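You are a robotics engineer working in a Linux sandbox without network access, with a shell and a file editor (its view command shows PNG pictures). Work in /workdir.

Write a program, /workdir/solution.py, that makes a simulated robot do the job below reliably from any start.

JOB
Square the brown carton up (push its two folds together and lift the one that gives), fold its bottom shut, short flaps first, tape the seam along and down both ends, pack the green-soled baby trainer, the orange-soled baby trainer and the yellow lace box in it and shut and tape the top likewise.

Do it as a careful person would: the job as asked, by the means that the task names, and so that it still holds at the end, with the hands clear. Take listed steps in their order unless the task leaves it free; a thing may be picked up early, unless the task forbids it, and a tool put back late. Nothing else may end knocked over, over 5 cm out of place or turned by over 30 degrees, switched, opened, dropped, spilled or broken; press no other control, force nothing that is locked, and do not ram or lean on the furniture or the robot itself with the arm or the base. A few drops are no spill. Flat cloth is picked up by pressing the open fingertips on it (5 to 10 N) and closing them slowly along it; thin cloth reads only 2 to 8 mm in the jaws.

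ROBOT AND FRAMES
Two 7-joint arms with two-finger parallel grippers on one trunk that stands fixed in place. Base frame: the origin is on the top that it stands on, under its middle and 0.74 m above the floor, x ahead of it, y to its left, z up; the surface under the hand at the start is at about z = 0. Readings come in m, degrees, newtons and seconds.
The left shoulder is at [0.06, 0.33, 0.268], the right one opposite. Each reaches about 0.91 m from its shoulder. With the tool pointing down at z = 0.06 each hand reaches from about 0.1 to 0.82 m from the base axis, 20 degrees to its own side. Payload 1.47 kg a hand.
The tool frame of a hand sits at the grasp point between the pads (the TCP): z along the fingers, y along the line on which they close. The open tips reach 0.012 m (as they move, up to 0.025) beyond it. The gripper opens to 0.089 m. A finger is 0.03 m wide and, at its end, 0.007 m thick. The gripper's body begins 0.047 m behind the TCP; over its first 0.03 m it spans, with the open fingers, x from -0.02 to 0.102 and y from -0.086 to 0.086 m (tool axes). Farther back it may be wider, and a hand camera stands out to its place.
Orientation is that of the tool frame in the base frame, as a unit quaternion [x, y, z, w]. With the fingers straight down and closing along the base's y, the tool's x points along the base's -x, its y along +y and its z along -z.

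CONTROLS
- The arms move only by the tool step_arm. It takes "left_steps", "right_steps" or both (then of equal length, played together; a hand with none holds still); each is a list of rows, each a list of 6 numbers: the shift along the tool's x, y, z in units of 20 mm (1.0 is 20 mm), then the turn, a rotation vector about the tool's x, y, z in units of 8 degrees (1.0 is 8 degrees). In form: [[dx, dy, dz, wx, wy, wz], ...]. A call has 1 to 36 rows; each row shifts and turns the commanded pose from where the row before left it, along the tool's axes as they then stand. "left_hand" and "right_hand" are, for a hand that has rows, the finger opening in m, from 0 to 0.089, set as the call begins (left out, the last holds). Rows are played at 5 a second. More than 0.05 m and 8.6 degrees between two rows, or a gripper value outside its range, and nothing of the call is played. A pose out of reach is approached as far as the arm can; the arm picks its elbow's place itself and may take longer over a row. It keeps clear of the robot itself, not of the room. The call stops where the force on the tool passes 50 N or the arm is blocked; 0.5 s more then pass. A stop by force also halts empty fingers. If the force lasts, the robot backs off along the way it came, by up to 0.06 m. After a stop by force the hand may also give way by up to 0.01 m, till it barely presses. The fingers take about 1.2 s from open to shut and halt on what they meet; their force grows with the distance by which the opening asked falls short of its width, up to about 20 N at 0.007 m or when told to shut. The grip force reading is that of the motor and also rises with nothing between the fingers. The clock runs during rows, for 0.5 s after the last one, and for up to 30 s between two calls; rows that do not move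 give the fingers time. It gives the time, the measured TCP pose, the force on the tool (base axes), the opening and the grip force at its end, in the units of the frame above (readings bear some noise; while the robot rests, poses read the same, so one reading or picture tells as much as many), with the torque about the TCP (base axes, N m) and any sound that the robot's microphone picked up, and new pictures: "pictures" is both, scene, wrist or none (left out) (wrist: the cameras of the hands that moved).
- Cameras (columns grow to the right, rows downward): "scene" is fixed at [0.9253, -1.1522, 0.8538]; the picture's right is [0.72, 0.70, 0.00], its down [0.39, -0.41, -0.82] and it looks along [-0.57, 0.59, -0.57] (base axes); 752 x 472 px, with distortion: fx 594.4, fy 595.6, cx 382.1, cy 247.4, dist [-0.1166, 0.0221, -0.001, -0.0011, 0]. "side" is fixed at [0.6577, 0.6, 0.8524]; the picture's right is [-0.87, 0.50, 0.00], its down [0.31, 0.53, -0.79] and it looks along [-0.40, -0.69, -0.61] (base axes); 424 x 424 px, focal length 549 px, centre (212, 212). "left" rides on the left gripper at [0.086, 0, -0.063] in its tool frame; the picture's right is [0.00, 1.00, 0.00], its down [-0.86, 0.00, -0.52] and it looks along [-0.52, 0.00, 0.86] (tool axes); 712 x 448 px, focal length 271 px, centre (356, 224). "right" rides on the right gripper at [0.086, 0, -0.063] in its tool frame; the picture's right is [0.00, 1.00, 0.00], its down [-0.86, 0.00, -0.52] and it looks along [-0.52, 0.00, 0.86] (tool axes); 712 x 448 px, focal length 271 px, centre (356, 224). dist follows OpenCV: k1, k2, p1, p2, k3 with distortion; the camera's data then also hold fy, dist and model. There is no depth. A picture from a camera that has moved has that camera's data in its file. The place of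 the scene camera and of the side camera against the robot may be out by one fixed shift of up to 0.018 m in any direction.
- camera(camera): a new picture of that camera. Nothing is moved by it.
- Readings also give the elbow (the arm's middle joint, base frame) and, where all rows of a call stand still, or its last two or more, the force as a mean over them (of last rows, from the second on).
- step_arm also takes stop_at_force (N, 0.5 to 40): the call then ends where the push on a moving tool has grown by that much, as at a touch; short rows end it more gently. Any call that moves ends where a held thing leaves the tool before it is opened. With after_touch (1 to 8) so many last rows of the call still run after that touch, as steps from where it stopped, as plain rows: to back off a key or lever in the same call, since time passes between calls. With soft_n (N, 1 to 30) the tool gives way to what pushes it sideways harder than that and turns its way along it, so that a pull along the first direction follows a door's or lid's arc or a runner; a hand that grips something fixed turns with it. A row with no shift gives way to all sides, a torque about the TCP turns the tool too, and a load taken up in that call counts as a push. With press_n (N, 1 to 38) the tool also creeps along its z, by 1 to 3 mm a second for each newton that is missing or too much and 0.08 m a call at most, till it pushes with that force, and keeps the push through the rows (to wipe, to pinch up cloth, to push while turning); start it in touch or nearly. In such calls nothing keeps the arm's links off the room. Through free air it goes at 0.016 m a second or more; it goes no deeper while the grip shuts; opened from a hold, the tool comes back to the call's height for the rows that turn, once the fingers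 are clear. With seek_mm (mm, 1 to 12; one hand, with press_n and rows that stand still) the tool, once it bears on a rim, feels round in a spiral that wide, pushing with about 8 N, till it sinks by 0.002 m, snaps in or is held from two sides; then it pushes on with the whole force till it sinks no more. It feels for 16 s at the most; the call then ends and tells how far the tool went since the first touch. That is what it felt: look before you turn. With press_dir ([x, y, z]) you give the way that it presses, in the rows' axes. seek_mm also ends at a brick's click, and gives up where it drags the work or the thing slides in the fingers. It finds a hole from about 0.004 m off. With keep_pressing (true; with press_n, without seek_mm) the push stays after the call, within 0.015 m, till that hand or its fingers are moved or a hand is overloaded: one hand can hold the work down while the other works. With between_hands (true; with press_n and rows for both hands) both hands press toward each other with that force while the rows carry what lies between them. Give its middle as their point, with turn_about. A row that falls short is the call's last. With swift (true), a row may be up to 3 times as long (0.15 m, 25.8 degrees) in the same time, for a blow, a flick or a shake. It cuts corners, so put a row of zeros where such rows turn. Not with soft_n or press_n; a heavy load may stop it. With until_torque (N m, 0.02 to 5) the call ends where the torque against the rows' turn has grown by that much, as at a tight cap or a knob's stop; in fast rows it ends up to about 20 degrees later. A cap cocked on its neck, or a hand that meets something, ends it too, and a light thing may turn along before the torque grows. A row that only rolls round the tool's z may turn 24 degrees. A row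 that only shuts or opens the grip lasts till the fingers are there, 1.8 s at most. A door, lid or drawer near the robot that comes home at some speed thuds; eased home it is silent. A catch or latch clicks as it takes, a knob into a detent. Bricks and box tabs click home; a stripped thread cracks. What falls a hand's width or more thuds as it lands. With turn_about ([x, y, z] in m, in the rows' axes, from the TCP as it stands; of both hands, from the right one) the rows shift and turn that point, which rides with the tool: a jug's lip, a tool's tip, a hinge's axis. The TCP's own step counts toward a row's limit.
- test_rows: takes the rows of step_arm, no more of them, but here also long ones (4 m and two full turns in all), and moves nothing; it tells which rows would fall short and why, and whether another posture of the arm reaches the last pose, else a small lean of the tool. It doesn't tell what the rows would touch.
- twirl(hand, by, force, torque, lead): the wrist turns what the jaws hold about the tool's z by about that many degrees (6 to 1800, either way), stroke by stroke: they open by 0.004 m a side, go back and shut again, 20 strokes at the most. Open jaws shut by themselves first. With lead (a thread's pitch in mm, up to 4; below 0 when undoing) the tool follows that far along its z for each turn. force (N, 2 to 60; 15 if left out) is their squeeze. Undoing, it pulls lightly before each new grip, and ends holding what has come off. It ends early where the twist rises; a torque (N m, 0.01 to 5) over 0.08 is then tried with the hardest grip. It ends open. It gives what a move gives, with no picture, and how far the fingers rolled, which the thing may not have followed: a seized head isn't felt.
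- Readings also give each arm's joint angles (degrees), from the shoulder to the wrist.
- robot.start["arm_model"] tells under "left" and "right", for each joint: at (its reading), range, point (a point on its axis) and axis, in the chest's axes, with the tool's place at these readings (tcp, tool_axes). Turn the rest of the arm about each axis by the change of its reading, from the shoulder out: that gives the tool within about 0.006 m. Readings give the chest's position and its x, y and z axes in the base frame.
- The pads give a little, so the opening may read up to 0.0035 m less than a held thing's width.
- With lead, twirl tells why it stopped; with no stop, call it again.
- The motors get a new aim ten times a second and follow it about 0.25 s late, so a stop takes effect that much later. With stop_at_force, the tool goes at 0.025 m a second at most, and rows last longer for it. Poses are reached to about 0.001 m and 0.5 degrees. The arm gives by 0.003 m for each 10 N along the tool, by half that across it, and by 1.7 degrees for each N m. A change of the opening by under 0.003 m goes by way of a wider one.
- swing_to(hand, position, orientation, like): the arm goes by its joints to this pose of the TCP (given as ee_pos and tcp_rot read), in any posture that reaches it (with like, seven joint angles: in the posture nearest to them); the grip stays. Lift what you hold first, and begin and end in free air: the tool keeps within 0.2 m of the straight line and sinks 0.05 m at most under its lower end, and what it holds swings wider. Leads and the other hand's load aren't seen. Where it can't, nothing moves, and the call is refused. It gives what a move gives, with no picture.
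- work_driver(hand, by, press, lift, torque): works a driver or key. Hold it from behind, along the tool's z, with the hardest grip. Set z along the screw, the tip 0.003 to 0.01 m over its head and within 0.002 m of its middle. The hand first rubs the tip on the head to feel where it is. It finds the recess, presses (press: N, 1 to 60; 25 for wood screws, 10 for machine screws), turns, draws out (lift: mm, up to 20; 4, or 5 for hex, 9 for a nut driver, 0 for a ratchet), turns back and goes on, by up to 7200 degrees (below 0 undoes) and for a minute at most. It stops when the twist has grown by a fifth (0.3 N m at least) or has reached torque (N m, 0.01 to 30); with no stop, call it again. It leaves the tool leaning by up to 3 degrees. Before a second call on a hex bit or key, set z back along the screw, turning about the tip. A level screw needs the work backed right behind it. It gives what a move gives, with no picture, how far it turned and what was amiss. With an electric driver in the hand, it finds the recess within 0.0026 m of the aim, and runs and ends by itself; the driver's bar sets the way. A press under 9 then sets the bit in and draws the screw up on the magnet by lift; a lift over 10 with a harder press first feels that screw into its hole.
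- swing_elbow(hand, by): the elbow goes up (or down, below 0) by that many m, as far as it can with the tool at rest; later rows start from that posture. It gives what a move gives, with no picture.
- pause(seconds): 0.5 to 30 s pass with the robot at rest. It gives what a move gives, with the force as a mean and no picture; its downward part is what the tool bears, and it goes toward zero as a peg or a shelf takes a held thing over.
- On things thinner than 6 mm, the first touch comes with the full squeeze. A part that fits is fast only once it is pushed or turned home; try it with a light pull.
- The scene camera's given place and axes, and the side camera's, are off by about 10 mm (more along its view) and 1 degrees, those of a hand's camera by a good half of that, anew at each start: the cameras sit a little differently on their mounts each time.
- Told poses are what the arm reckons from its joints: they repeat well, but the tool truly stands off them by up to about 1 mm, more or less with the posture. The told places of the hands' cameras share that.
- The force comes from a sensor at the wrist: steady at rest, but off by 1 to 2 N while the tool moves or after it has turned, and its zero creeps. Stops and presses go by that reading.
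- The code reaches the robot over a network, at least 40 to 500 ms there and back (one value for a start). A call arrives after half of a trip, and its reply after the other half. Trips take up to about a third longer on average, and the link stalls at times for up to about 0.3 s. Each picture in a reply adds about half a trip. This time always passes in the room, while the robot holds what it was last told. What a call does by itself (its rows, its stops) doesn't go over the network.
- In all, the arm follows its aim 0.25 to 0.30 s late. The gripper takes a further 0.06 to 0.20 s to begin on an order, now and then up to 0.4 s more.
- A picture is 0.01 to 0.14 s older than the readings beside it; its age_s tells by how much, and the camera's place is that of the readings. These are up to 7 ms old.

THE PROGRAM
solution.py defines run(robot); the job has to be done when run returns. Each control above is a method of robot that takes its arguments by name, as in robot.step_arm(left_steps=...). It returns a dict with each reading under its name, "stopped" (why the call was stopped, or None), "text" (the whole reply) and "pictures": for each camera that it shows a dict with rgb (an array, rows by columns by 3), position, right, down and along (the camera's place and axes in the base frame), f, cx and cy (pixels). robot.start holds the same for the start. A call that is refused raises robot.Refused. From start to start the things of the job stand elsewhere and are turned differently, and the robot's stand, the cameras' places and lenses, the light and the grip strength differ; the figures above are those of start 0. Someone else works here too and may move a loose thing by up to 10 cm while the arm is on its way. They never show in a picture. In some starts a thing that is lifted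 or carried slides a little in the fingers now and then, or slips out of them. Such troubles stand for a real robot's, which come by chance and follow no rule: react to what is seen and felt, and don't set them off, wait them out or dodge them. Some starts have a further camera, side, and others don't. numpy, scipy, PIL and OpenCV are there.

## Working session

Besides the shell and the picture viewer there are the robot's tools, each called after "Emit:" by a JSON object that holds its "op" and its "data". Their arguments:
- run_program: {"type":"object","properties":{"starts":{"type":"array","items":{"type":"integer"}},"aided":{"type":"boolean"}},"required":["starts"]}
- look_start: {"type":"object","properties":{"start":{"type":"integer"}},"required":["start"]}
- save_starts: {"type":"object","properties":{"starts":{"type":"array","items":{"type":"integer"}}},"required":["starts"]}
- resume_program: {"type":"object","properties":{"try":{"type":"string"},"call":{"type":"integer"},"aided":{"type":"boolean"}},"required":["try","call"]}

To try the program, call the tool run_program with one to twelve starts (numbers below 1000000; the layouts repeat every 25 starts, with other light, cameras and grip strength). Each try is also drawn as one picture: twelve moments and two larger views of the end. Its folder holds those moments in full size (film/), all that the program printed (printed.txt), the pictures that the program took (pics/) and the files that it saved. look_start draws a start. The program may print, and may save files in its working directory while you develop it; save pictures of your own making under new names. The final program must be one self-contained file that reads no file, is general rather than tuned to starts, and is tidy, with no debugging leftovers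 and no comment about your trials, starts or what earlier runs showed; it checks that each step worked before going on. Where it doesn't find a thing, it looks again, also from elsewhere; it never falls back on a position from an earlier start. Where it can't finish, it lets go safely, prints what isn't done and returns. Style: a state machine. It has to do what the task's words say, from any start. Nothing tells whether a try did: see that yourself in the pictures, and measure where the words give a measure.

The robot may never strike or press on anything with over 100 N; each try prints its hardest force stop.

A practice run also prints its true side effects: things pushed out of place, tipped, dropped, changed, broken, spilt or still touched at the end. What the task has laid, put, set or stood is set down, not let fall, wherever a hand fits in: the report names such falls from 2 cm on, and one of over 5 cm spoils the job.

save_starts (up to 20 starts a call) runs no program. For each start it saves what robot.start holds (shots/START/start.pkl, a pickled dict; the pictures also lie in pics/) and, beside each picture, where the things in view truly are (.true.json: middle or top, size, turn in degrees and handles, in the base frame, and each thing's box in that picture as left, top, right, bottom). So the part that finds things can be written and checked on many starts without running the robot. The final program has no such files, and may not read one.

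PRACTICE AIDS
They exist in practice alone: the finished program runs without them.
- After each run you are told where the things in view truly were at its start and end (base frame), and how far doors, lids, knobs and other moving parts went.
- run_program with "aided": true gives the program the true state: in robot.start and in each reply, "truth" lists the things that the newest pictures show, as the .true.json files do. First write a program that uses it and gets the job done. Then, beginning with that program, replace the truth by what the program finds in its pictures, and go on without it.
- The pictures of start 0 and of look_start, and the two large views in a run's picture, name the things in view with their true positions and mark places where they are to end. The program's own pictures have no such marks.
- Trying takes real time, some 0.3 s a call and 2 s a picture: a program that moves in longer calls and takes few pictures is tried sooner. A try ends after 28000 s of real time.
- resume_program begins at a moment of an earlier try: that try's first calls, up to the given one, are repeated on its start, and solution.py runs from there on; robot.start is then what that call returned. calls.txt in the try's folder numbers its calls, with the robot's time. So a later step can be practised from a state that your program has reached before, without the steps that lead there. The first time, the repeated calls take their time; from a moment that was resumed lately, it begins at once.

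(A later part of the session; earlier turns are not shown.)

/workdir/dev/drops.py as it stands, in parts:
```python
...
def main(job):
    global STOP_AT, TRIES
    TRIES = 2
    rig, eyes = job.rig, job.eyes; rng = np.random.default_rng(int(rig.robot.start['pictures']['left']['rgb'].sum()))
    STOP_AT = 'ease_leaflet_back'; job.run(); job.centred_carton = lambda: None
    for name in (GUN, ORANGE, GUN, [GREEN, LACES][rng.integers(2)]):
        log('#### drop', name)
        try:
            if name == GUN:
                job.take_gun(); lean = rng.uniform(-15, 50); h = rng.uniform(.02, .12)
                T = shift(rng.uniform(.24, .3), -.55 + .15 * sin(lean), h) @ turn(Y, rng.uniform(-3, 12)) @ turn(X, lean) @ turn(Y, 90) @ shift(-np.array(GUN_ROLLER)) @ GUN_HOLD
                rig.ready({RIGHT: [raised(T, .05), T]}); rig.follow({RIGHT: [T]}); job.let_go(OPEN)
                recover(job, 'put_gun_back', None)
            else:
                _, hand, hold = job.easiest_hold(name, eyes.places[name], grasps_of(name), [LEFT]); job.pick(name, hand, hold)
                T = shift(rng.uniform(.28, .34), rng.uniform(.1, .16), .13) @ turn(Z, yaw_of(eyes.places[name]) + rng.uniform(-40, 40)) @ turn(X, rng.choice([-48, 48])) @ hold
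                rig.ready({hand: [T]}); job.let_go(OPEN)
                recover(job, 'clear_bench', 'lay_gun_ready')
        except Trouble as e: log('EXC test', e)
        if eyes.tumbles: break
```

```bash
cd /workdir && sed -i 's/job.centred_carton = lambda: None/Job.centred_carton = lambda self: None/' dev/drops.py && ./mk judge drops && wc -l src/*.py && cat src/e_job.py | sed -n 1,330p
```

```text
   125 src/a_geom.py
   474 src/b_arm.py
   158 src/c_things.py
   232 src/d1_sight.py
   206 src/d2_eyes.py
   892 src/e_job.py
  2087 total


# ---------------------------------------------------------------- poses of the hands

TURNING_SPOT, SQUARING_SPOT, STANDING_SPOT = on_table(0.285, -0.075), on_table(0.232, 0.0), on_table(0.272, -0.035)
GUN_SPOT = on_table(0.19, -0.57, 15)
BENCH_DEPTH = 0.365
BENCH = [Block(BASE, (0.1, BENCH_DEPTH), (-0.28, 0.125), (0, 1)), Block(BASE, (0.2, 0.26), (-0.32, 0.18), (0, 1))]
GRASP_HEIGHT = {GREEN: 0.044, ORANGE: 0.044, LACES: 0.028}
GUN_HOLD = shift(GUN_GRIP) @ down(0) @ turn(Y, 60)
TAPE_TAIL = 0.056


def both(way_of):
    return {hand: way_of(hand) for hand in HANDS}


def edge_on(hand, point, tilt, roll=0.0):
    """The hand, leaning out to its own side, with the narrow side of its fingertips at the point."""
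    side = SIDE[hand]
    return shift(point) @ turn(Y, roll) @ turn(X, -side * tilt) @ down(90 * side) @ shift(0.015, 0, -0.023)


def on_long_flap(hand, hinges, angle, radius=0.055, away=0.0, y=-0.005):
    """The shut fingers on the outside of a long flap: the left hand's is the far one."""
    off, side = CARD + away, SIDE[hand]
    x = WIDTH / 2 - radius * sin(angle) + off * cos(angle) + 0.007
    return hinges @ edge_on(hand, (side * x, side * y, 0.014 + radius * cos(angle) + off * sin(angle)), 27, side * 10)


def sheet_way(sheet):
    """The places through which the flat carton goes to the squaring spot. It is turned round clear of the mast."""
    strokes = int(np.ceil(abs(yaw_of(sheet)) / 65))
    yaws = np.linspace(yaw_of(sheet), 0, strokes + 1) if strokes > 1 else ()
    stops = [TURNING_SPOT @ turn(Z, yaw) @ shift(0, WIDTH / 2, 0) for yaw in yaws]
    return [sheet, *(T for T in stops if gap(T, sheet)[0] > 0.025), SQUARING_SPOT]


def gun_lift(back, aside):
    """Poses of the gun, in the frame in which it lay, as it is raised on its nose, which is drawn back and aside."""
    nose = shift(GUN_NOSE)
    angles = np.arange(0, 91, 5)
    way = [shift(-back * share, aside * share ** 2, z) @ nose @ turn(Y, angle) @ inv(nose) for angle, share, z
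           in zip(angles, np.minimum(angles / 45, 1), np.interp(angles, [0, 5, 45, 70, 90], [0, 0.002, 0, 0, 0.008]))]
    return way + [raised(way[-1], 0.08)]


def grasps_of(name, along=None, pitches=(0, 15, -15, 30, -30, 45), headings=(0, 180), leans=(0,)):
    """Poses of the tool in a thing's frame that hold it across its width, the plainest first; by default the firm ones."""
    along = along or [0 if name == LACES else -0.012]
    return [shift(x, 0, GRASP_HEIGHT[name] + 0.02 * abs(sin(lean))) @ turn(X, lean) @ down(heading) @ turn(Y, pitch)
            for lean in leans for pitch in pitches for x in along for heading in headings]


def grasps_at(point, lean=0):
    return [shift(point) @ turn(X, lean) @ shift(0, 0, 0.012 * abs(sin(pitch))) @ down(heading) @ turn(Y, pitch)
            for pitch in (0, 20, -20, 40, -40) for heading in (0, 180)]


def approach(T):
    """The way down to T. Into the bay between the arms' bases it leads from the front."""
    above, (x, y) = raised(T, 0.1), T[:2, 3]
    entry = [shift(0.22 - x, np.clip(y, -0.14, 0.14) - y, 0.02) @ above] if x < 0.15 and abs(y) < 0.3 else []
    return [*entry, above, T]


def balls_of(name, pose):
    if name == GUN:
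        return np.c_[apply(pose, GUN_BALLS[:, :3]), GUN_BALLS[:, 3]]
    along, across, up = EXTENT[name]
    radius = max(across[1], up[1] / 2)
    centres = [(x, 0, up[1] / 2) for x in np.linspace(along[0] + radius, along[1] - radius, 4)]
    return np.c_[apply(pose, centres), np.full(4, radius)]


class Berth:
    """Where one of the goods goes in the carton, how it has to be held for that, and the yaw at which it waits.

    Between the flaps the hand only fits near the middle, with its camera along the seam. So it leans
    to set a thing down toward one side, and then shoves it on to the wall. shove tells from which x
    to which the fingertips then go, how far the hand leans there, and how wide the fingers spread.
    """

    def __init__(self, name, yaw, x, y, lean, along, pitches, shove=None):
        self.name, self.yaw, self.x, self.y, self.lean, self.shove = name, yaw, x, y, lean, shove
        self.holds = grasps_of(name, [along], pitches, [0], [0])
        if name == LACES:
            self.holds += [turn(Z, 180) @ hold for hold in self.holds]

    def tool(self, carton, hold):
        level = turn(Z, -90 * np.sign(hold[0, 0])) @ hold
        height = 2 * CARD + level[2, 3] * cos(self.lean) + EXTENT[self.name][1][1] * sin(abs(self.lean))
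        return carton @ shift(self.x, self.y + level[1, 3], height) @ turn(Y, -self.lean) @ shift(-level[:3, 3]) @ level

    def shoving(self, carton):
        first, last, lean, _ = self.shove
        return [carton @ shift(x, 0.047, z) @ turn(Y, -tilt) @ down(-90) @ turn(Y, -5) @ shift(0, 0, -tip_length(0))
                for x, z, tilt in ((first, 0.21, 0), (first, 0.09, 0), (first, 0.013, 0), (last, 0.013, lean), (last, 0.21, lean))]


BERTHS = {LACES: Berth(LACES, 0, 0.019, 0.06, 20, 0.018, (-8, 0, -18), shove=(-0.009, 0.027, 14, 0)),
          ORANGE: Berth(ORANGE, 0, -0.019, 0.03, -20, -0.006, (-5, 3, -18), shove=(0.013, 0.006, 0, 0.04)),
          GREEN: Berth(GREEN, 180, 0.003, -0.028, 4, -0.02, (20, 14, 26))}


class Seam:
    """The poses of both hands for taping. The gun is drawn from the carton's left end to its right.

    slip is how far the roller is, in the gun's frame, from where a true hold would have it.
    """

    ASIDE = shift(0.131, -0.036, 0.205) @ down(-97) @ turn(Y, 20)

    def __init__(self, carton, top, slip):
        self.carton, self.top, self.slip = carton, top, slip
        out, over = END + ROLLER_RADIUS, ROLLER_RADIUS
        self.crossing = [self.roller(-0.12, 0.085, 20), self.roller(0.125, 0.085, 10)]
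        self.coming = [self.roller(out + 0.02, 0.075, 12), self.roller(out + 0.03, -0.04, 6)]
        self.first_end = [self.roller(out, z, 5) for z in np.linspace(-TAPE_TAIL, -0.012, 4)]
        self.first_edge = self.roller(out + 0.008, over + 0.01, 8)
        self.along = [self.roller(y, over, np.interp(y, [-0.11, 0.06], [25, 3])) for y in np.linspace(0.104, -0.104, 9)]
        self.last_edge = [self.roller(-0.104, over + 0.018, lean) for lean in range(32, 73, 8)] + [self.roller(-out - 0.01, over + 0.01, 72)]
        self.last_end = [self.roller(-out, z, 72) for z in np.linspace(-0.013, -TAPE_TAIL, 4)]
        self.cut = self.roller(-out - 0.11, 0.01 - TAPE_TAIL, 65)
        self.holding, self.steadying = self.holder(-0.056, -42, 28), self.holder(-0.025, -35, 15)
        self.over_flaps = [raised(self.ASIDE, max(top - 0.11, 0)), raised(self.holder(-0.068, -50, 35), 0.083)]

    def roller(self, y, z, lean):
        """The gun leans along the seam, and at the left end also a little away from the left arm."""
        upright = turn(Y, np.interp(y, [-0.05, 0.06], [0, 3])) @ turn(X, lean) @ turn(Y, 90)
        return self.carton @ shift(0, y, self.top + z) @ upright @ shift(-self.slip - GUN_ROLLER) @ GUN_HOLD

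    def holder(self, y, heading, pitch):
        return shift(apply(self.carton, (0, y, self.top))) @ down(heading) @ turn(Y, pitch) @ shift(0.009, 0, -tip_length(OPEN))

    def rehearsal(self):
        """The ways of both hands through all of the taping."""
        stages = [(raised(self.ASIDE, 0.09), self.crossing[:1]), (self.ASIDE, self.crossing),
                  (self.over_flaps[0], self.crossing[1:]), (self.over_flaps[1], self.crossing[1:] + self.coming),
                  (self.holding, [self.coming[1], self.first_end[0], self.first_end[-1], self.first_edge, self.along[1]]),
                  (raised(self.holding, 0.04), self.along[1:2]), (self.ASIDE, [self.along[1], self.along[-1], self.last_edge[-1]]),
                  (self.steadying, [self.last_edge[-1], self.last_end[-1], self.cut])]
        return {LEFT: [left for left, rights in stages for _ in rights], RIGHT: [T for _, rights in stages for T in rights]}


# ---------------------------------------------------------------- the job

TRIES, VISITS = 7, 20
RECOVERY = {'back_off': 'free_hands', 'free_hands': 'weigh_up', 'weigh_up': 'give_up', 'survey': 'back_off',
            'put_upright': 'back_off', 'give_up': 'done'}
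RESUME = {'place_sheet': 'clear_bench', 'square_up': 'clear_bench', 'fold_last_flap': 'pin_short_flaps', 'tuck_in': 'pack',
          'tape_last_end': 'put_gun_down', **dict.fromkeys(('hold_flaps', 'tape_first_end', 'tape_seam', 'check_seam'), 'take_gun')}


class Job:
    """Each state is a method that returns the name of the next state.

    A state that meets trouble leads to back_off, unless RECOVERY says otherwise. Once the hands
    are free and the table has been surveyed anew, the work goes on where RESUME says.
    """

    def __init__(self, robot):
        self.rig = Rig(robot)
        self.eyes = Eyes(self.rig)
        self.state, self.resume_at = 'survey', 'clear_bench'
        self.home = {}
        self.laid_out, self.packed, self.taped = [], [], []
        self.held, self.slip, self.aside = None, np.zeros(3), 0.0
        self.visits, self.failures = collections.Counter(), collections.Counter()

    def run(self):
        while self.state != 'done':
            state = self.state
            self.visits[state] += 1
            try:
                self.state = self.step() if self.visits[state] <= VISITS else 'give_up'
            except (Trouble, self.rig.robot.Refused) as trouble:
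                print(f'{state}: {trouble}')
                self.failures[state] += 1
                if state not in RECOVERY:
                    self.resume_at = RESUME.get(state, state)
                self.state = RECOVERY.get(state, 'back_off')
            if state not in RECOVERY and (self.state not in RECOVERY or self.failures[state] % 3 == 0):
                self.rig.dead_ends.clear()

    def step(self):
        return getattr(self, self.state)()

    # at the start, and after trouble

    def back_off(self):
        rig = self.rig
        low = {hand: T for hand, T in rig.aim.items() if T[2, 3] < 0.3 or len(rig.load[hand])}
        if low:
            rig.move({hand: [shift(0, -0.1 * T[1, 2], 0.13) @ T] for hand, T in low.items()}, step=0.005, stop_at_force=25)
        return 'free_hands'

    def free_hands(self):
        if self.held and self.still_held():
            name, hand, hold = self.held
            if hold is GUN_HOLD:
                self.lay_gun_down()
            else:
                spots = [self.eyes.places[name], *self.spots_near(name, self.eyes.places[name])]
                self.lay_down(spots[self.rig.choose([approach(spot @ hold) for spot in spots], (), [hand])[2] or 0])
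        return 'weigh_up'

    def weigh_up(self):
        return 'give_up' if self.held or max(self.failures.values()) > TRIES else 'survey'

    def survey(self):
        eyes = self.eyes
        if self.resume_at == 'pack' and eyes.in_carton(self.unpacked()[0]):
            return 'tuck_in'
        eyes.survey([CARTON, GUN, *self.unpacked()])
        return 'put_upright' if eyes.tumbles else self.resume_at

    def put_upright(self):
        """Picks a fallen thing up, and sets it down rolled so far that it settles on its next side."""
        rig, (name, tumble) = self.rig, min(self.eyes.tumbles.items())
        rolled = turn(X, tumble.righting) @ shift(0, 0, -tumble.height)
        balls = balls_of(name, rolled @ tumbled(name, tumble))
        rolled = raised(rolled, np.max(balls[:, 3] - balls[:, 2]))
        spots = self.spots_near(name, GUN_SPOT if name == GUN else self.eyes.places[name])

        def way_to(spot, hold):
            T = spot @ rolled @ hold
            away = shift(-T[:3, 2] * (0.075, 0.075, 0.04)) @ T
            return [raised(T, 0.1), T, away, raised(away, 0.12)]

        hand, hold, spot = self.easiest_carry(name, grasps_at(tumble.grip, wrap(tumble.roll, 90)), spots, way_to)
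        way = way_to(spot, hold)
        self.pick(name, hand, hold)
        rig.ready_alone(hand, way)
        rig.move({hand: way[:2]}, step=0.005, stop_at_force=4)
        self.let_go(rig.width(hand) + 0.016)
        self.eyes.note(name, spot)
        rig.follow({hand: way[2:]}, step=0.006)
        return 'survey'

    def give_up(self):
        rig = self.rig
        if self.held:
            hand = self.held[1]
            rig.move({hand: [raised(rig.aim[hand], -rig.aim[hand][2, 3])]}, step=0.005, stop_at_force=3)
            self.let_go(OPEN)
            self.back_off()
        steps = {'square the carton up': self.eyes.stance != FLAT, 'shut and tape its bottom': INVERTED in self.taped,
                 **{'pack the ' + name: name in self.packed for name in GOODS}, 'shut and tape its top': UPRIGHT in self.taped}
        print('Not done:', ', '.join(step for step, done in steps.items() if not done) or 'put the tape gun back')
        return 'done'

    # making room

    def bench(self):
        """The room that the work on the carton needs."""
        sheets = fill_in({CARTON: sheet_way(self.eyes.places[CARTON])}, 0.03, 10)[CARTON] if self.eyes.stance == FLAT else []
        return BENCH + [Block(T, *SHEET) for T in sheets]

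    def clear_bench(self):
        """Lays the goods in a row beside the bench, the outermost first and the lace box last."""
        places = self.eyes.places
        waiting = [name for name in GOODS if name not in self.laid_out or nearest(self.bench(), footprint(name, places[name])) < 0]
        if not waiting:
            return 'lay_gun_ready'
        self.set_aside(max(waiting, key=lambda name: (name != LACES, places[name][1, 3])))
        return 'clear_bench'

    def others(self, name):
        return ARM_FEET + [block for other, group in self.rig.obstacles.items() if other not in (name, 'table') for block in group]

    def opening(self, name):
        return 0.079 if name in self.eyes.tumbles else 0.066

    def easiest_carry(self, name, holds, spots, way_to):
        """Which hand takes a thing by which of the holds to which of the spots, the earlier the better."""
        limit, best = TOO_AWKWARD, None
        for taking_cost, hand, hold in self.takings(name, holds):
            if taking_cost + FAIR < limit:
                cost, _, index = self.rig.choose([way_to(spot, hold) for spot in spots], [name], [hand], FAIR)
                if taking_cost + cost < limit:
                    limit, best = taking_cost + cost, (hand, hold, spots[index])
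        if not best:
            raise Trouble(f'no hand gets at the {name}')
        return best

    def easiest_hold(self, name, place, holds, hands=HANDS):
        """Which hand takes a thing most easily by which of the holds: (cost, hand, hold)."""
        fingers = finger_balls(self.opening(name))
        holds = [hold for hold in holds if nearest(self.others(name), apply(place @ hold, fingers[:, :3])) > 0.002]
        cost, hand, index = self.rig.choose([approach(place @ hold) for hold in holds], [name], hands)
        return cost, hand, holds[index] if hand else None

    def takings(self, name, holds):
        """The ways to take a thing where it lies, as (cost, hand, hold), the easiest first."""
        found = [self.easiest_hold(name, self.eyes.places[name], [hold], [hand]) for hand in HANDS for hold in holds]
        return sorted((taking for taking in found if taking[1]), key=lambda taking: taking[0])

    def packing_cost(self, name, place):
        """How awkward it will be to take a thing from a place once the carton stands."""
        self.rig.obstacles[UPRIGHT] = carton_blocks(STANDING_SPOT, UPRIGHT)
        cost = self.easiest_hold(name, place, BERTHS[name].holds, [LEFT])[0]
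        del self.rig.obstacles[UPRIGHT]
        return cost

    def grasp(self, name, hand, hold, onward=()):
        """Closes the hand on one of the goods, looking on the way down whether it still lies there."""
        rig, eyes = self.rig, self.eyes
        place = eyes.places[name]
        way = approach(place @ hold)
        rig.grip({hand: self.opening(name)})
        rig.ready_alone(hand, [*way, *onward], [name])
        rig.follow({hand: way[:-1]})
        distance, angle = gap(eyes.spot(name, hand), place)
        if distance > 0.015 or angle > 12:
            raise Trouble(f'the {name} is not where it was')
        for height in (0.042, 0):
            rig.follow({hand: [raised(eyes.places[name] @ hold, height)]}, step=0.005, stop_at_force=7)
            if name in GOODS and not eyes.lies_still(name, hand):
                raise Trouble(f'the {name} is not where it was')
        self.take_hold(name, hand, hold)

    def pick(self, name, hand, hold):
        self.grasp(name, hand, hold)
        self.rig.follow({hand: approach(self.rig.aim[hand])[::-1]}, step=0.015)
        self.check_hold()

    def take_hold(self, name, hand, hold):
        rig, eyes = self.rig, self.eyes
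        self.home.setdefault(name, eyes.places[name])
```

Emit:
{"op": "run_program", "data": {"starts": [1,3,6,7,9,10,12,13,16,22], "aided": true}}

```text
start 1: the program ran to its end; ended at 213 s after 128 calls; force stops 0; side effects: none; picture: runs/068_start1/film.png
truly, at the start (base frame, m): brown carton middle [0.126, -0.095, 0.002], turned -90.0 degrees; green-soled baby trainer middle [0.217, 0.288, 0.029], turned 122.0 degrees; brown carton inside top [0.086, -0.095, 0.079], turned -90.0 degrees; orange-soled baby trainer middle [0.227, 0.104, 0.029], turned 63.0 degrees; yellow lace box middle [0.1, 0.083, 0.013], turned -81.0 degrees; leaflet middle [0.485, -0.17, 0.133], turned -90.0 degrees; notebook middle [0.501, 0.295, 0.007], turned -10.0 degrees; brown carton left top flap middle [0.206, -0.06, 0.008], turned to 0.0 degrees (shut 90.0, open 0.0); brown carton front top flap middle [0.21, -0.095, 0.002], turned to 0.0 degrees (shut 90.0, open 0.0); brown carton back top flap middle [0.21, -0.245, 0.011], turned to 0.0 degrees (shut 90.0, open 0.0); brown carton left wall middle [0.126, -0.06, 0.008], turned to 2.0 degrees (shut 90.0, open 0.0); brown carton back wall middle [0.126, -0.245, 0.011], turned to 178.0 degrees (shut 90.0, open 0.0)
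truly, at the end (base frame, m): brown carton middle [0.126, -0.095, 0.002], turned -90.0 degrees; green-soled baby trainer middle [0.31, 0.369, 0.029], turned 90.0 degrees; brown carton inside top [0.087, -0.095, 0.079], turned -90.0 degrees; orange-soled baby trainer middle [0.309, 0.282, 0.029], turned -90.0 degrees; yellow lace box middle [0.319, 0.19, 0.013], turned 0.0 degrees; red tape gun middle [0.237, -0.435, 0.052], turned -94.0 degrees; notebook middle [0.501, 0.295, 0.007], turned -10.0 degrees; pen pot middle [0.501, -0.635, 0.049], turned -90.0 degrees
truly, parts that move: brown carton left top flap turns from 90 (shut) to 0 (open) degrees: 0 at the start, -0.3 to 0 on the way, -0.3 at the end; brown carton front top flap turns from 90 (shut) to 0 (open) degrees: 0 at the start, 0 to 0.4 on the way, 0.4 at the end; brown carton back top flap turns from 90 (shut) to 0 (open) degrees: 0 at the start, 0 to 0.6 on the way, 0.6 at the end; brown carton left wall turns from 90 (shut) to 0 (open) degrees: 2 at the start, 2 to 2 on the way, 2 at the end; brown carton back wall turns from 90 (shut) to 0 (open) degrees: 178 at the start, 178 to 178 on the way, 178 at the end; brown carton left bottom flap turns from 90 (shut) to 0 (open) degrees: 0 at the start, 0 to 0.2 on the way, 0.2 at the end; brown carton front bottom flap turns from 90 (shut) to 0 (open) degrees: 0 at the start, 0 to 0 on the way, 0 at the end; brown carton back bottom flap turns from 90 (shut) to 0 (open) degrees: 0 at the start, 0 to 0.1 on the way, 0.1 at the end

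start 3: the program ran to its end; ended at 326 s after 208 calls; force stops 0; side effects: none; picture: runs/068_start3/film.png
truly, at the start (base frame, m): green-soled baby trainer middle [0.179, 0.233, 0.029], turned -94.0 degrees; brown carton inside top [0.086, -0.095, 0.079], turned -90.0 degrees; orange-soled baby trainer middle [0.146, 0.099, 0.029], turned -170.0 degrees; yellow lace box middle [0.022, 0.17, 0.013], turned 8.0 degrees; leaflet middle [0.485, -0.17, 0.133], turned -90.0 degrees; notebook middle [0.501, 0.295, 0.007], turned -10.0 degrees; brown carton front top flap middle [0.21, -0.095, 0.002], turned to 0.0 degrees (shut 90.0, open 0.0); brown carton left top flap middle [0.206, -0.06, 0.008], turned to 0.0 degrees (shut 90.0, open 0.0); brown carton back top flap middle [0.21, -0.245, 0.011], turned to 0.0 degrees (shut 90.0, open 0.0); brown carton right top flap middle [0.206, -0.28, 0.004], turned to -0.0 degrees (shut 90.0, open 0.0)
truly, at the end (base frame, m): green-soled baby trainer middle [0.316, 0.37, 0.029], turned 104.0 degrees; brown carton inside top [0.086, -0.095, 0.079], turned -90.0 degrees; orange-soled baby trainer middle [0.567, 0.131, 0.02], turned 129.0 degrees; yellow lace box middle [0.341, 0.21, 0.013], turned -180.0 degrees; red tape gun middle [0.359, -0.645, 0.027], turned -144.0 degrees; notebook middle [0.501, 0.295, 0.007], turned -10.0 degrees; pen pot middle [0.501, -0.635, 0.049], turned -90.0 degrees
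truly, parts that move: brown carton front top flap turns from 90 (shut) to 0 (open) degrees: 0 at the start, 0 to 0 on the way, 0 at the end; brown carton left top flap turns from 90 (shut) to 0 (open) degrees: 0 at the start, 0 to 0 on the way, 0 at the end; brown carton back top flap turns from 90 (shut) to 0 (open) degrees: 0 at the start, 0 to 0 on the way, 0 at the end; brown carton right top flap turns from 90 (shut) to 0 (open) degrees: -0 at the start, -0 to -0 on the way, -0 at the end; brown carton right wall turns from 90 (shut) to 0 (open) degrees: 2 at the start, 2 to 2 on the way, 2 at the end; brown carton back wall turns from 90 (shut) to 0 (open) degrees: 178 at the start, 178 to 178 on the way, 178 at the end; brown carton left wall turns from 90 (shut) to 0 (open) degrees: 2 at the start, 2 to 2 on the way, 2 at the end; brown carton left bottom flap turns from 90 (shut) to 0 (open) degrees: 0 at the start, 0 to 0 on the way, 0 at the end

start 6: the program ran to its end; ended at 324 s after 182 calls; force stops 0; side effects: none; picture: runs/068_start6/film.png
truly, at the start (base frame, m): green-soled baby trainer middle [0.171, 0.301, 0.029], turned 4.0 degrees; brown carton inside top [0.107, -0.088, 0.079], turned -72.0 degrees; orange-soled baby trainer middle [0.182, 0.148, 0.029], turned -120.0 degrees; yellow lace box middle [0.037, 0.223, 0.013], turned -134.0 degrees; leaflet middle [0.419, -0.164, 0.133], turned -81.0 degrees; notebook middle [0.501, 0.295, 0.007], turned -10.0 degrees; brown carton front top flap middle [0.225, -0.051, 0.002], turned to 0.0 degrees (shut 90.0, open 0.0); brown carton left top flap middle [0.21, -0.019, 0.008], turned to 0.0 degrees (shut 90.0, open 0.0); brown carton back top flap middle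 [0.27, -0.194, 0.011], turned to 0.0 degrees (shut 90.0, open 0.0); brown carton right top flap middle [0.277, -0.229, 0.004], turned to -0.0 degrees (shut 90.0, open 0.0)
truly, at the end (base frame, m): green-soled baby trainer middle [0.331, 0.319, 0.029], turned 91.0 degrees; brown carton inside top [0.107, -0.085, 0.079], turned -72.0 degrees; orange-soled baby trainer middle [0.31, 0.231, 0.029], turned -90.0 degrees; yellow lace box middle [0.21, 0.37, 0.013], turned 30.0 degrees; red tape gun middle [0.244, -0.344, 0.052], turned -85.0 degrees; notebook middle [0.501, 0.295, 0.007], turned -10.0 degrees; pen pot middle [0.501, -0.635, 0.049], turned -90.0 degrees
truly, parts that move: brown carton front top flap turns from 90 (shut) to 0 (open) degrees: 0 at the start, 0 to 0 on the way, 0 at the end; brown carton left top flap turns from 90 (shut) to 0 (open) degrees: 0 at the start, 0 to 0.2 on the way, 0.2 at the end; brown carton back top flap turns from 90 (shut) to 0 (open) degrees: 0 at the start, 0 to 0.1 on the way, 0.1 at the end; brown carton right top flap turns from 90 (shut) to 0 (open) degrees: -0 at the start, -0 to 0.3 on the way, 0.3 at the end; brown carton right wall turns from 90 (shut) to 0 (open) degrees: 2 at the start, 2 to 2 on the way, 2 at the end; brown carton back wall turns from 90 (shut) to 0 (open) degrees: 178 at the start, 178 to 178 on the way, 178 at the end; brown carton right bottom flap turns from 90 (shut) to 0 (open) degrees: -0 at the start, -0 to 0.2 on the way, 0.2 at the end; brown carton back bottom flap turns from 90 (shut) to 0 (open) degrees: 0 at the start, 0 to 0.1 on the way, 0.1 at the end

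start 7: the program ran to its end; ended at 246 s after 131 calls; force stops 0; side effects: none; picture: runs/068_start7/film.png
truly, at the start (base frame, m): brown carton middle [0.226, -0.113, 0.002], turned -100.0 degrees; green-soled baby trainer middle [0.21, 0.31, 0.029], turned -106.0 degrees; brown carton inside top [0.187, -0.106, 0.079], turned -100.0 degrees; orange-soled baby trainer middle [0.248, 0.116, 0.029], turned 115.0 degrees; yellow lace box middle [0.065, 0.165, 0.013], turned 0.0 degrees; leaflet middle [0.49, -0.222, 0.133], turned -91.0 degrees; notebook middle [0.501, 0.295, 0.007], turned -10.0 degrees; brown carton back top flap middle [0.282, -0.275, 0.011], turned to 0.0 degrees (shut 90.0, open 0.0); brown carton back wall middle [0.199, -0.26, 0.011], turned to 178.0 degrees (shut 90.0, open 0.0); brown carton front top flap middle [0.309, -0.128, 0.002], turned to 0.0 degrees (shut 90.0, open 0.0); brown carton left top flap middle [0.311, -0.093, 0.008], turned to 0.0 degrees (shut 90.0, open 0.0); pen pot middle [0.501, -0.635, 0.049], turned -90.0 degrees; red tape gun middle [0.164, -0.539, 0.029], turned 29.0 degrees; brown carton left wall middle [0.232, -0.078, 0.008], turned to 2.0 degrees (shut 90.0, open 0.0); brown carton back bottom flap middle [0.117, -0.245, 0.011], turned to 0.0 degrees (shut 90.0, open 0.0); brown carton left bottom flap middle [0.154, -0.064, 0.008], turned to 0.0 degrees (shut 90.0, open 0.0)
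truly, at the end (base frame, m): green-soled baby trainer middle [0.344, 0.37, 0.029], turned 105.0 degrees; brown carton inside top [0.175, -0.092, 0.079], turned -92.0 degrees; orange-soled baby trainer middle [0.312, 0.261, 0.029], turned -91.0 degrees; yellow lace box middle [0.329, 0.17, 0.013], turned -15.0 degrees; red tape gun middle [0.305, -0.512, 0.046], turned 89.0 degrees; notebook middle [0.501, 0.295, 0.007], turned -10.0 degrees; pen pot middle [0.501, -0.635, 0.049], turned -90.0 degrees
truly, parts that move: brown carton back top flap turns from 90 (shut) to 0 (open) degrees: 0 at the start, 0 to 0 on the way, 0 at the end; brown carton back wall turns from 90 (shut) to 0 (open) degrees: 178 at the start, 178 to 178 on the way, 178 at the end; brown carton front top flap turns from 90 (shut) to 0 (open) degrees: 0 at the start, 0 to 0 on the way, 0 at the end; brown carton left top flap turns from 90 (shut) to 0 (open) degrees: 0 at the start, 0 to 0 on the way, 0 at the end; brown carton left wall turns from 90 (shut) to 0 (open) degrees: 2 at the start, 2 to 2 on the way, 2 at the end; brown carton back bottom flap turns from 90 (shut) to 0 (open) degrees: 0 at the start, 0 to 0 on the way, 0 at the end; brown carton left bottom flap turns from 90 (shut) to 0 (open) degrees: 0 at the start, 0 to 0 on the way, 0 at the end; brown carton front bottom flap turns from 90 (shut) to 0 (open) degrees: 0 at the start, 0 to 0.1 on the way, 0.1 at the end

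start 9: the program ran to its end; ended at 232 s after 131 calls; force stops 0; side effects: none; picture: runs/068_start9/film.png
truly, at the start (base frame, m): brown carton middle [0.239, -0.058, 0.002], turned -88.0 degrees; green-soled baby trainer middle [0.224, 0.294, 0.029], turned -66.0 degrees; brown carton inside top [0.199, -0.059, 0.079], turned -88.0 degrees; orange-soled baby trainer middle [0.247, 0.154, 0.029], turned 67.0 degrees; yellow lace box middle [0.06, 0.138, 0.013], turned -124.0 degrees; leaflet middle [0.474, -0.144, 0.133], turned -93.0 degrees; notebook middle [0.501, 0.295, 0.007], turned -10.0 degrees; brown carton back top flap middle [0.327, -0.206, 0.011], turned to 0.0 degrees (shut 90.0, open 0.0); brown carton front top flap middle [0.322, -0.056, 0.002], turned to 0.0 degrees (shut 90.0, open 0.0); brown carton left top flap middle [0.318, -0.021, 0.008], turned to 0.0 degrees (shut 90.0, open 0.0); brown carton right top flap middle [0.324, -0.241, 0.004], turned to -0.0 degrees (shut 90.0, open 0.0); brown carton back wall middle [0.243, -0.208, 0.011], turned to 178.0 degrees (shut 90.0, open 0.0); brown carton left wall middle [0.238, -0.023, 0.008], turned to 2.0 degrees (shut 90.0, open 0.0); brown carton right wall middle [0.244, -0.243, 0.004], turned to 2.0 degrees (shut 90.0, open 0.0); brown carton back bottom flap middle [0.159, -0.21, 0.011], turned to 0.0 degrees (shut 90.0, open 0.0); brown carton front bottom flap middle [0.155, -0.061, 0.002], turned to 0.0 degrees (shut 90.0, open 0.0)
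truly, at the end (base frame, m): brown carton middle [0.239, -0.058, 0.002], turned -88.0 degrees; green-soled baby trainer middle [0.314, 0.37, 0.029], turned 106.0 degrees; brown carton inside top [0.199, -0.059, 0.079], turned -88.0 degrees; orange-soled baby trainer middle [0.321, 0.29, 0.029], turned -76.0 degrees; yellow lace box middle [0.34, 0.209, 0.013], turned 0.0 degrees; red tape gun middle [0.408, -0.47, 0.05], turned -117.0 degrees; notebook middle [0.501, 0.295, 0.007], turned -10.0 degrees; pen pot middle [0.501, -0.635, 0.049], turned -90.0 degrees
truly, parts that move: brown carton back top flap turns from 90 (shut) to 0 (open) degrees: 0 at the start, 0 to 0 on the way, 0 at the end; brown carton front top flap turns from 90 (shut) to 0 (open) degrees: 0 at the start, 0 to 0 on the way, 0 at the end; brown carton left top flap turns from 90 (shut) to 0 (open) degrees: 0 at the start, 0 to 0 on the way, 0 at the end; brown carton right top flap turns from 90 (shut) to 0 (open) degrees: -0 at the start, -0 to -0 on the way, -0 at the end; brown carton back wall turns from 90 (shut) to 0 (open) degrees: 178 at the start, 178 to 178 on the way, 178 at the end; brown carton left wall turns from 90 (shut) to 0 (open) degrees: 2 at the start, 2 to 2 on the way, 2 at the end; brown carton right wall turns from 90 (shut) to 0 (open) degrees: 2 at the start, 2 to 2 on the way, 2 at the end; brown carton back bottom flap turns from 90 (shut) to 0 (open) degrees: 0 at the start, 0 to 0 on the way, 0 at the end

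start 10: the program ran to its end; ended at 240 s after 146 calls; force stops 0; side effects: none; picture: runs/068_start10/film.png
truly, at the start (base frame, m): brown carton middle [0.126, -0.095, 0.002], turned -90.0 degrees; green-soled baby trainer middle [0.217, 0.262, 0.029], turned 62.0 degrees; brown carton inside top [0.086, -0.095, 0.079], turned -90.0 degrees; orange-soled baby trainer middle [0.234, 0.115, 0.029], turned 87.0 degrees; yellow lace box middle [0.059, 0.221, 0.013], turned -113.0 degrees; leaflet middle [0.485, -0.17, 0.133], turned -90.0 degrees; brown carton front top flap middle [0.21, -0.095, 0.002], turned to 0.0 degrees (shut 90.0, open 0.0); brown carton left top flap middle [0.206, -0.06, 0.008], turned to 0.0 degrees (shut 90.0, open 0.0); brown carton back top flap middle [0.21, -0.245, 0.011], turned to 0.0 degrees (shut 90.0, open 0.0); notebook middle [0.501, 0.295, 0.007], turned -10.0 degrees; brown carton left wall middle [0.126, -0.06, 0.008], turned to 2.0 degrees (shut 90.0, open 0.0); brown carton back wall middle [0.126, -0.245, 0.011], turned to 178.0 degrees (shut 90.0, open 0.0)
truly, at the end (base frame, m): green-soled baby trainer middle [0.311, 0.368, 0.029], turned 90.0 degrees; brown carton inside top [0.086, -0.095, 0.079], turned -90.0 degrees; orange-soled baby trainer middle [0.311, 0.281, 0.029], turned -91.0 degrees; yellow lace box middle [0.321, 0.2, 0.013], turned 0.0 degrees; red tape gun middle [0.278, -0.59, 0.049], turned -85.0 degrees; notebook middle [0.501, 0.295, 0.007], turned -10.0 degrees; pen pot middle [0.501, -0.635, 0.049], turned -90.0 degrees
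truly, parts that move: brown carton front top flap turns from 90 (shut) to 0 (open) degrees: 0 at the start, 0 to 0 on the way, 0 at the end; brown carton left top flap turns from 90 (shut) to 0 (open) degrees: 0 at the start, 0 to 0 on the way, 0 at the end; brown carton back top flap turns from 90 (shut) to 0 (open) degrees: 0 at the start, 0 to 0 on the way, 0 at the end; brown carton left wall turns from 90 (shut) to 0 (open) degrees: 2 at the start, 2 to 2 on the way, 2 at the end; brown carton back wall turns from 90 (shut) to 0 (open) degrees: 178 at the start, 178 to 178 on the way, 178 at the end; brown carton back bottom flap turns from 90 (shut) to 0 (open) degrees: 0 at the start, 0 to 0 on the way, 0 at the end; brown carton left bottom flap turns from 90 (shut) to 0 (open) degrees: 0 at the start, 0 to 0 on the way, 0 at the end; brown carton front bottom flap turns from 90 (shut) to 0 (open) degrees: 0 at the start, 0 to 0 on the way, 0 at the end

start 12: the program ran to its end; ended at 221 s after 145 calls; force stops 0; side effects: none; picture: runs/068_start12/film.png
truly, at the start (base frame, m): brown carton middle [0.167, -0.11, 0.002], turned -85.0 degrees; green-soled baby trainer middle [0.155, 0.219, 0.029], turned -4.0 degrees; brown carton inside top [0.128, -0.114, 0.079], turned -85.0 degrees; orange-soled baby trainer middle [0.248, 0.164, 0.029], turned -164.0 degrees; yellow lace box middle [0.022, 0.162, 0.013], turned -124.0 degrees; leaflet middle [0.434, -0.106, 0.133], turned -95.0 degrees; brown carton front top flap middle [0.251, -0.102, 0.002], turned to 0.0 degrees (shut 90.0, open 0.0); brown carton left top flap middle [0.243, -0.068, 0.008], turned to 0.0 degrees (shut 90.0, open 0.0); brown carton back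 top flap middle [0.265, -0.251, 0.011], turned to 0.0 degrees (shut 90.0, open 0.0); notebook middle [0.501, 0.295, 0.007], turned -10.0 degrees; brown carton right top flap middle [0.264, -0.287, 0.004], turned to -0.0 degrees (shut 90.0, open 0.0); brown carton left wall middle [0.164, -0.075, 0.008], turned to 2.0 degrees (shut 90.0, open 0.0); brown carton back wall middle [0.181, -0.259, 0.011], turned to 178.0 degrees (shut 90.0, open 0.0); brown carton right wall middle [0.184, -0.294, 0.004], turned to 2.0 degrees (shut 90.0, open 0.0); brown carton left bottom flap middle [0.084, -0.082, 0.008], turned to 0.0 degrees (shut 90.0, open 0.0); brown carton front bottom flap middle [0.084, -0.118, 0.002], turned to 0.0 degrees (shut 90.0, open 0.0)
truly, at the end (base frame, m): brown carton middle [0.167, -0.11, 0.002], turned -85.0 degrees; green-soled baby trainer middle [0.311, 0.368, 0.029], turned 90.0 degrees; brown carton inside top [0.128, -0.114, 0.079], turned -85.0 degrees; orange-soled baby trainer middle [0.311, 0.281, 0.029], turned -91.0 degrees; yellow lace box middle [0.321, 0.2, 0.013], turned 0.0 degrees; red tape gun middle [0.394, -0.441, 0.05], turned -125.0 degrees; notebook middle [0.501, 0.295, 0.007], turned -10.0 degrees; pen pot middle [0.501, -0.635, 0.049], turned -90.0 degrees
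truly, parts that move: brown carton front top flap turns from 90 (shut) to 0 (open) degrees: 0 at the start, 0 to 0 on the way, 0 at the end; brown carton left top flap turns from 90 (shut) to 0 (open) degrees: 0 at the start, 0 to 0 on the way, 0 at the end; brown carton back top flap turns from 90 (shut) to 0 (open) degrees: 0 at the start, 0 to 0 on the way, 0 at the end; brown carton right top flap turns from 90 (shut) to 0 (open) degrees: -0 at the start, -0 to -0 on the way, -0 at the end; brown carton left wall turns from 90 (shut) to 0 (open) degrees: 2 at the start, 2 to 2 on the way, 2 at the end; brown carton back wall turns from 90 (shut) to 0 (open) degrees: 178 at the start, 178 to 178 on the way, 178 at the end; brown carton right wall turns from 90 (shut) to 0 (open) degrees: 2 at the start, 2 to 2 on the way, 2 at the end; brown carton left bottom flap turns from 90 (shut) to 0 (open) degrees: 0 at the start, 0 to 0 on the way, 0 at the end

start 13: the program ran to its end; ended at 199 s after 127 calls; force stops 0; side effects: none; picture: runs/068_start13/film.png
truly, at the start (base frame, m): brown carton middle [0.181, -0.176, 0.002], turned -77.0 degrees; green-soled baby trainer middle [0.29, 0.07, 0.029], turned -172.0 degrees; brown carton inside top [0.142, -0.185, 0.079], turned -77.0 degrees; orange-soled baby trainer middle [0.251, 0.193, 0.029], turned 89.0 degrees; yellow lace box middle [0.117, 0.047, 0.013], turned -179.0 degrees; leaflet middle [0.482, -0.192, 0.133], turned -90.0 degrees; brown carton back top flap middle [0.296, -0.303, 0.011], turned to 0.0 degrees (shut 90.0, open 0.0); brown carton back wall middle [0.215, -0.322, 0.011], turned to 178.0 degrees (shut 90.0, open 0.0); notebook middle [0.501, 0.195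, 0.007], turned -10.0 degrees; brown carton front top flap middle [0.262, -0.157, 0.002], turned to 0.0 degrees (shut 90.0, open 0.0); brown carton left top flap middle [0.251, -0.123, 0.008], turned to 0.0 degrees (shut 90.0, open 0.0); brown carton back bottom flap middle [0.133, -0.341, 0.011], turned to 0.0 degrees (shut 90.0, open 0.0); brown carton left wall middle [0.173, -0.141, 0.008], turned to 2.0 degrees (shut 90.0, open 0.0); red tape gun middle [0.263, -0.641, 0.029], turned 3.0 degrees; brown carton front bottom flap middle [0.099, -0.195, 0.002], turned to 0.0 degrees (shut 90.0, open 0.0); brown carton left bottom flap middle [0.095, -0.159, 0.008], turned to 0.0 degrees (shut 90.0, open 0.0)
truly, at the end (base frame, m): brown carton middle [0.181, -0.176, 0.002], turned -77.0 degrees; green-soled baby trainer middle [0.31, 0.259, 0.029], turned 90.0 degrees; brown carton inside top [0.142, -0.185, 0.079], turned -77.0 degrees; orange-soled baby trainer middle [0.311, 0.341, 0.029], turned -90.0 degrees; yellow lace box middle [0.33, 0.17, 0.013], turned 165.0 degrees; red tape gun middle [0.353, -0.423, 0.049], turned -96.0 degrees; notebook middle [0.501, 0.195, 0.007], turned -10.0 degrees; brown carton right wall middle [0.223, -0.356, 0.004], turned to 2.0 degrees (shut 90.0, open 0.0); brown carton right bottom flap middle [0.145, -0.374, 0.004], turned to -0.0 degrees (shut 90.0, open 0.0); pen pot middle [0.501, -0.735, 0.049], turned -90.0 degrees
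truly, parts that move: brown carton back top flap turns from 90 (shut) to 0 (open) degrees: 0 at the start, 0 to 0 on the way, 0 at the end; brown carton back wall turns from 90 (shut) to 0 (open) degrees: 178 at the start, 178 to 178 on the way, 178 at the end; brown carton front top flap turns from 90 (shut) to 0 (open) degrees: 0 at the start, 0 to 0 on the way, 0 at the end; brown carton left top flap turns from 90 (shut) to 0 (open) degrees: 0 at the start, 0 to 0 on the way, 0 at the end; brown carton back bottom flap turns from 90 (shut) to 0 (open) degrees: 0 at the start, 0 to 0 on the way, 0 at the end; brown carton left wall turns from 90 (shut) to 0 (open) degrees: 2 at the start, 2 to 2 on the way, 2 at the end; brown carton front bottom flap turns from 90 (shut) to 0 (open) degrees: 0 at the start, 0 to 0 on the way, 0 at the end; brown carton left bottom flap turns from 90 (shut) to 0 (open) degrees: 0 at the start, 0 to 0 on the way, 0 at the end

start 16: the program ran to its end; ended at 335 s after 160 calls; force stops 0; side effects: none; picture: runs/068_start16/film.png
truly, at the start (base frame, m): brown carton middle [0.126, -0.095, 0.002], turned -90.0 degrees; green-soled baby trainer middle [0.206, 0.308, 0.029], turned 2.0 degrees; brown carton inside top [0.086, -0.095, 0.079], turned -90.0 degrees; orange-soled baby trainer middle [0.206, 0.11, 0.029], turned -86.0 degrees; yellow lace box middle [-0.001, 0.17, 0.013], turned 175.0 degrees; notebook middle [0.501, 0.295, 0.007], turned -10.0 degrees; leaflet middle [0.485, -0.17, 0.133], turned -90.0 degrees; brown carton left top flap middle [0.206, -0.06, 0.008], turned to 0.0 degrees (shut 90.0, open 0.0); brown carton front top flap middle [0.21, -0.095, 0.002], turned to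 0.0 degrees (shut 90.0, open 0.0); brown carton back top flap middle [0.21, -0.245, 0.011], turned to 0.0 degrees (shut 90.0, open 0.0); brown carton left wall middle [0.126, -0.06, 0.008], turned to 2.0 degrees (shut 90.0, open 0.0); brown carton back wall middle [0.126, -0.245, 0.011], turned to 178.0 degrees (shut 90.0, open 0.0)
truly, at the end (base frame, m): brown carton middle [0.126, -0.095, 0.002], turned -90.0 degrees; green-soled baby trainer middle [0.34, 0.368, 0.029], turned 90.0 degrees; brown carton inside top [0.086, -0.095, 0.079], turned -90.0 degrees; orange-soled baby trainer middle [0.312, 0.282, 0.029], turned -90.0 degrees; yellow lace box middle [0.32, 0.2, 0.013], turned 0.0 degrees; brown carton left wall middle [0.126, -0.06, 0.008], turned to 2.0 degrees (shut 90.0, open 0.0); brown carton left bottom flap middle [0.046, -0.06, 0.008], turned to 0.0 degrees (shut 90.0, open 0.0); brown carton front bottom flap middle [0.042, -0.095, 0.002], turned to 0.0 degrees (shut 90.0, open 0.0); brown carton back wall middle [0.126, -0.245, 0.011], turned to 178.0 degrees (shut 90.0, open 0.0); brown carton back bottom flap middle [0.042, -0.245, 0.011], turned to 0.0 degrees (shut 90.0, open 0.0); brown carton left top flap middle [0.206, -0.06, 0.008], turned to 0.0 degrees (shut 90.0, open 0.0); brown carton front top flap middle [0.21, -0.095, 0.002], turned to 0.0 degrees (shut 90.0, open 0.0); brown carton back top flap middle [0.21, -0.245, 0.011], turned to 0.0 degrees (shut 90.0, open 0.0); notebook middle [0.501, 0.295, 0.007], turned -10.0 degrees
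truly, parts that move: brown carton left top flap turns from 90 (shut) to 0 (open) degrees: 0 at the start, 0 to 0 on the way, 0 at the end; brown carton front top flap turns from 90 (shut) to 0 (open) degrees: 0 at the start, 0 to 0 on the way, 0 at the end; brown carton back top flap turns from 90 (shut) to 0 (open) degrees: 0 at the start, 0 to 0 on the way, 0 at the end; brown carton left wall turns from 90 (shut) to 0 (open) degrees: 2 at the start, 2 to 2 on the way, 2 at the end; brown carton back wall turns from 90 (shut) to 0 (open) degrees: 178 at the start, 178 to 178 on the way, 178 at the end; brown carton left bottom flap turns from 90 (shut) to 0 (open) degrees: 0 at the start, 0 to 0 on the way, 0 at the end; brown carton front bottom flap turns from 90 (shut) to 0 (open) degrees: 0 at the start, 0 to 0 on the way, 0 at the end; brown carton back bottom flap turns from 90 (shut) to 0 (open) degrees: 0 at the start, 0 to 0 on the way, 0 at the end

start 22: the program ran to its end; ended at 501 s after 265 calls; force stops 0; side effects: none; picture: runs/068_start22/film.png
truly, at the start (base frame, m): brown carton middle [0.15, -0.134, 0.002], turned -94.0 degrees; green-soled baby trainer middle [0.168, 0.215, 0.029], turned -85.0 degrees; brown carton inside top [0.11, -0.131, 0.079], turned -94.0 degrees; orange-soled baby trainer middle [0.161, 0.111, 0.029], turned -85.0 degrees; yellow lace box middle [-0.003, 0.214, 0.013], turned -99.0 degrees; leaflet middle [0.499, -0.09, 0.133], turned -87.0 degrees; notebook middle [0.501, 0.295, 0.007], turned -10.0 degrees; brown carton left top flap middle [0.232, -0.104, 0.008], turned to 0.0 degrees (shut 90.0, open 0.0); brown carton front top flap middle [0.233, -0.14, 0.002], turned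 to 0.0 degrees (shut 90.0, open 0.0); brown carton back top flap middle [0.223, -0.289, 0.011], turned to 0.0 degrees (shut 90.0, open 0.0); brown carton left wall middle [0.152, -0.099, 0.008], turned to 2.0 degrees (shut 90.0, open 0.0); brown carton back wall middle [0.139, -0.283, 0.011], turned to 178.0 degrees (shut 90.0, open 0.0); brown carton left bottom flap middle [0.072, -0.093, 0.008], turned to 0.0 degrees (shut 90.0, open 0.0); brown carton front bottom flap middle [0.066, -0.128, 0.002], turned to 0.0 degrees (shut 90.0, open 0.0)
truly, at the end (base frame, m): brown carton middle [0.149, -0.133, 0.002], turned -94.0 degrees; green-soled baby trainer middle [0.311, 0.368, 0.029], turned 106.0 degrees; brown carton inside top [0.109, -0.131, 0.079], turned -94.0 degrees; orange-soled baby trainer middle [0.319, 0.105, 0.02], turned 114.0 degrees; yellow lace box middle [0.34, 0.265, 0.013], turned -128.0 degrees; brown carton left bottom flap middle [0.072, -0.093, 0.008], turned to 0.0 degrees (shut 90.0, open 0.0); brown carton left wall middle [0.151, -0.098, 0.008], turned to 2.0 degrees (shut 90.0, open 0.0); brown carton front bottom flap middle [0.065, -0.128, 0.002], turned to 0.2 degrees (shut 90.0, open 0.0); brown carton back bottom flap middle [0.055, -0.277, 0.011], turned to 0.0 degrees (shut 90.0, open 0.0); brown carton left top flap middle [0.231, -0.104, 0.009], turned to -0.0 degrees (shut 90.0, open 0.0); brown carton back wall middle [0.139, -0.283, 0.011], turned to 178.0 degrees (shut 90.0, open 0.0); brown carton front top flap middle [0.233, -0.139, 0.002], turned to 0.4 degrees (shut 90.0, open 0.0); brown carton back top flap middle [0.223, -0.288, 0.011], turned to 0.9 degrees (shut 90.0, open 0.0); notebook middle [0.501,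 0.295, 0.007], turned -10.0 degrees; red tape gun middle [0.338, -0.32, 0.027], turned -80.0 degrees
truly, parts that move: brown carton left top flap turns from 90 (shut) to 0 (open) degrees: 0 at the start, 0 to 0 on the way, -0 at the end; brown carton front top flap turns from 90 (shut) to 0 (open) degrees: 0 at the start, 0 to 0.4 on the way, 0.4 at the end; brown carton back top flap turns from 90 (shut) to 0 (open) degrees: 0 at the start, 0 to 0.9 on the way, 0.9 at the end; brown carton left wall turns from 90 (shut) to 0 (open) degrees: 2 at the start, 2 to 2 on the way, 2 at the end; brown carton back wall turns from 90 (shut) to 0 (open) degrees: 178 at the start, 178 to 178 on the way, 178 at the end; brown carton left bottom flap turns from 90 (shut) to 0 (open) degrees: 0 at the start, 0 to 0 on the way, 0 at the end; brown carton front bottom flap turns from 90 (shut) to 0 (open) degrees: 0 at the start, 0 to 0.2 on the way, 0.2 at the end; brown carton back bottom flap turns from 90 (shut) to 0 (open) degrees: 0 at the start, 0 to 0 on the way, 0 at the end
survey: the tape gun is nowhere to be seen
survey: the tape gun is nowhere to be seen
survey: the tape gun is nowhere to be seen
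Not done: square the carton up, shut and tape its bottom, pack the lace box, pack the orange-soled trainer, pack the green-soled trainer, shut and tape its top
```

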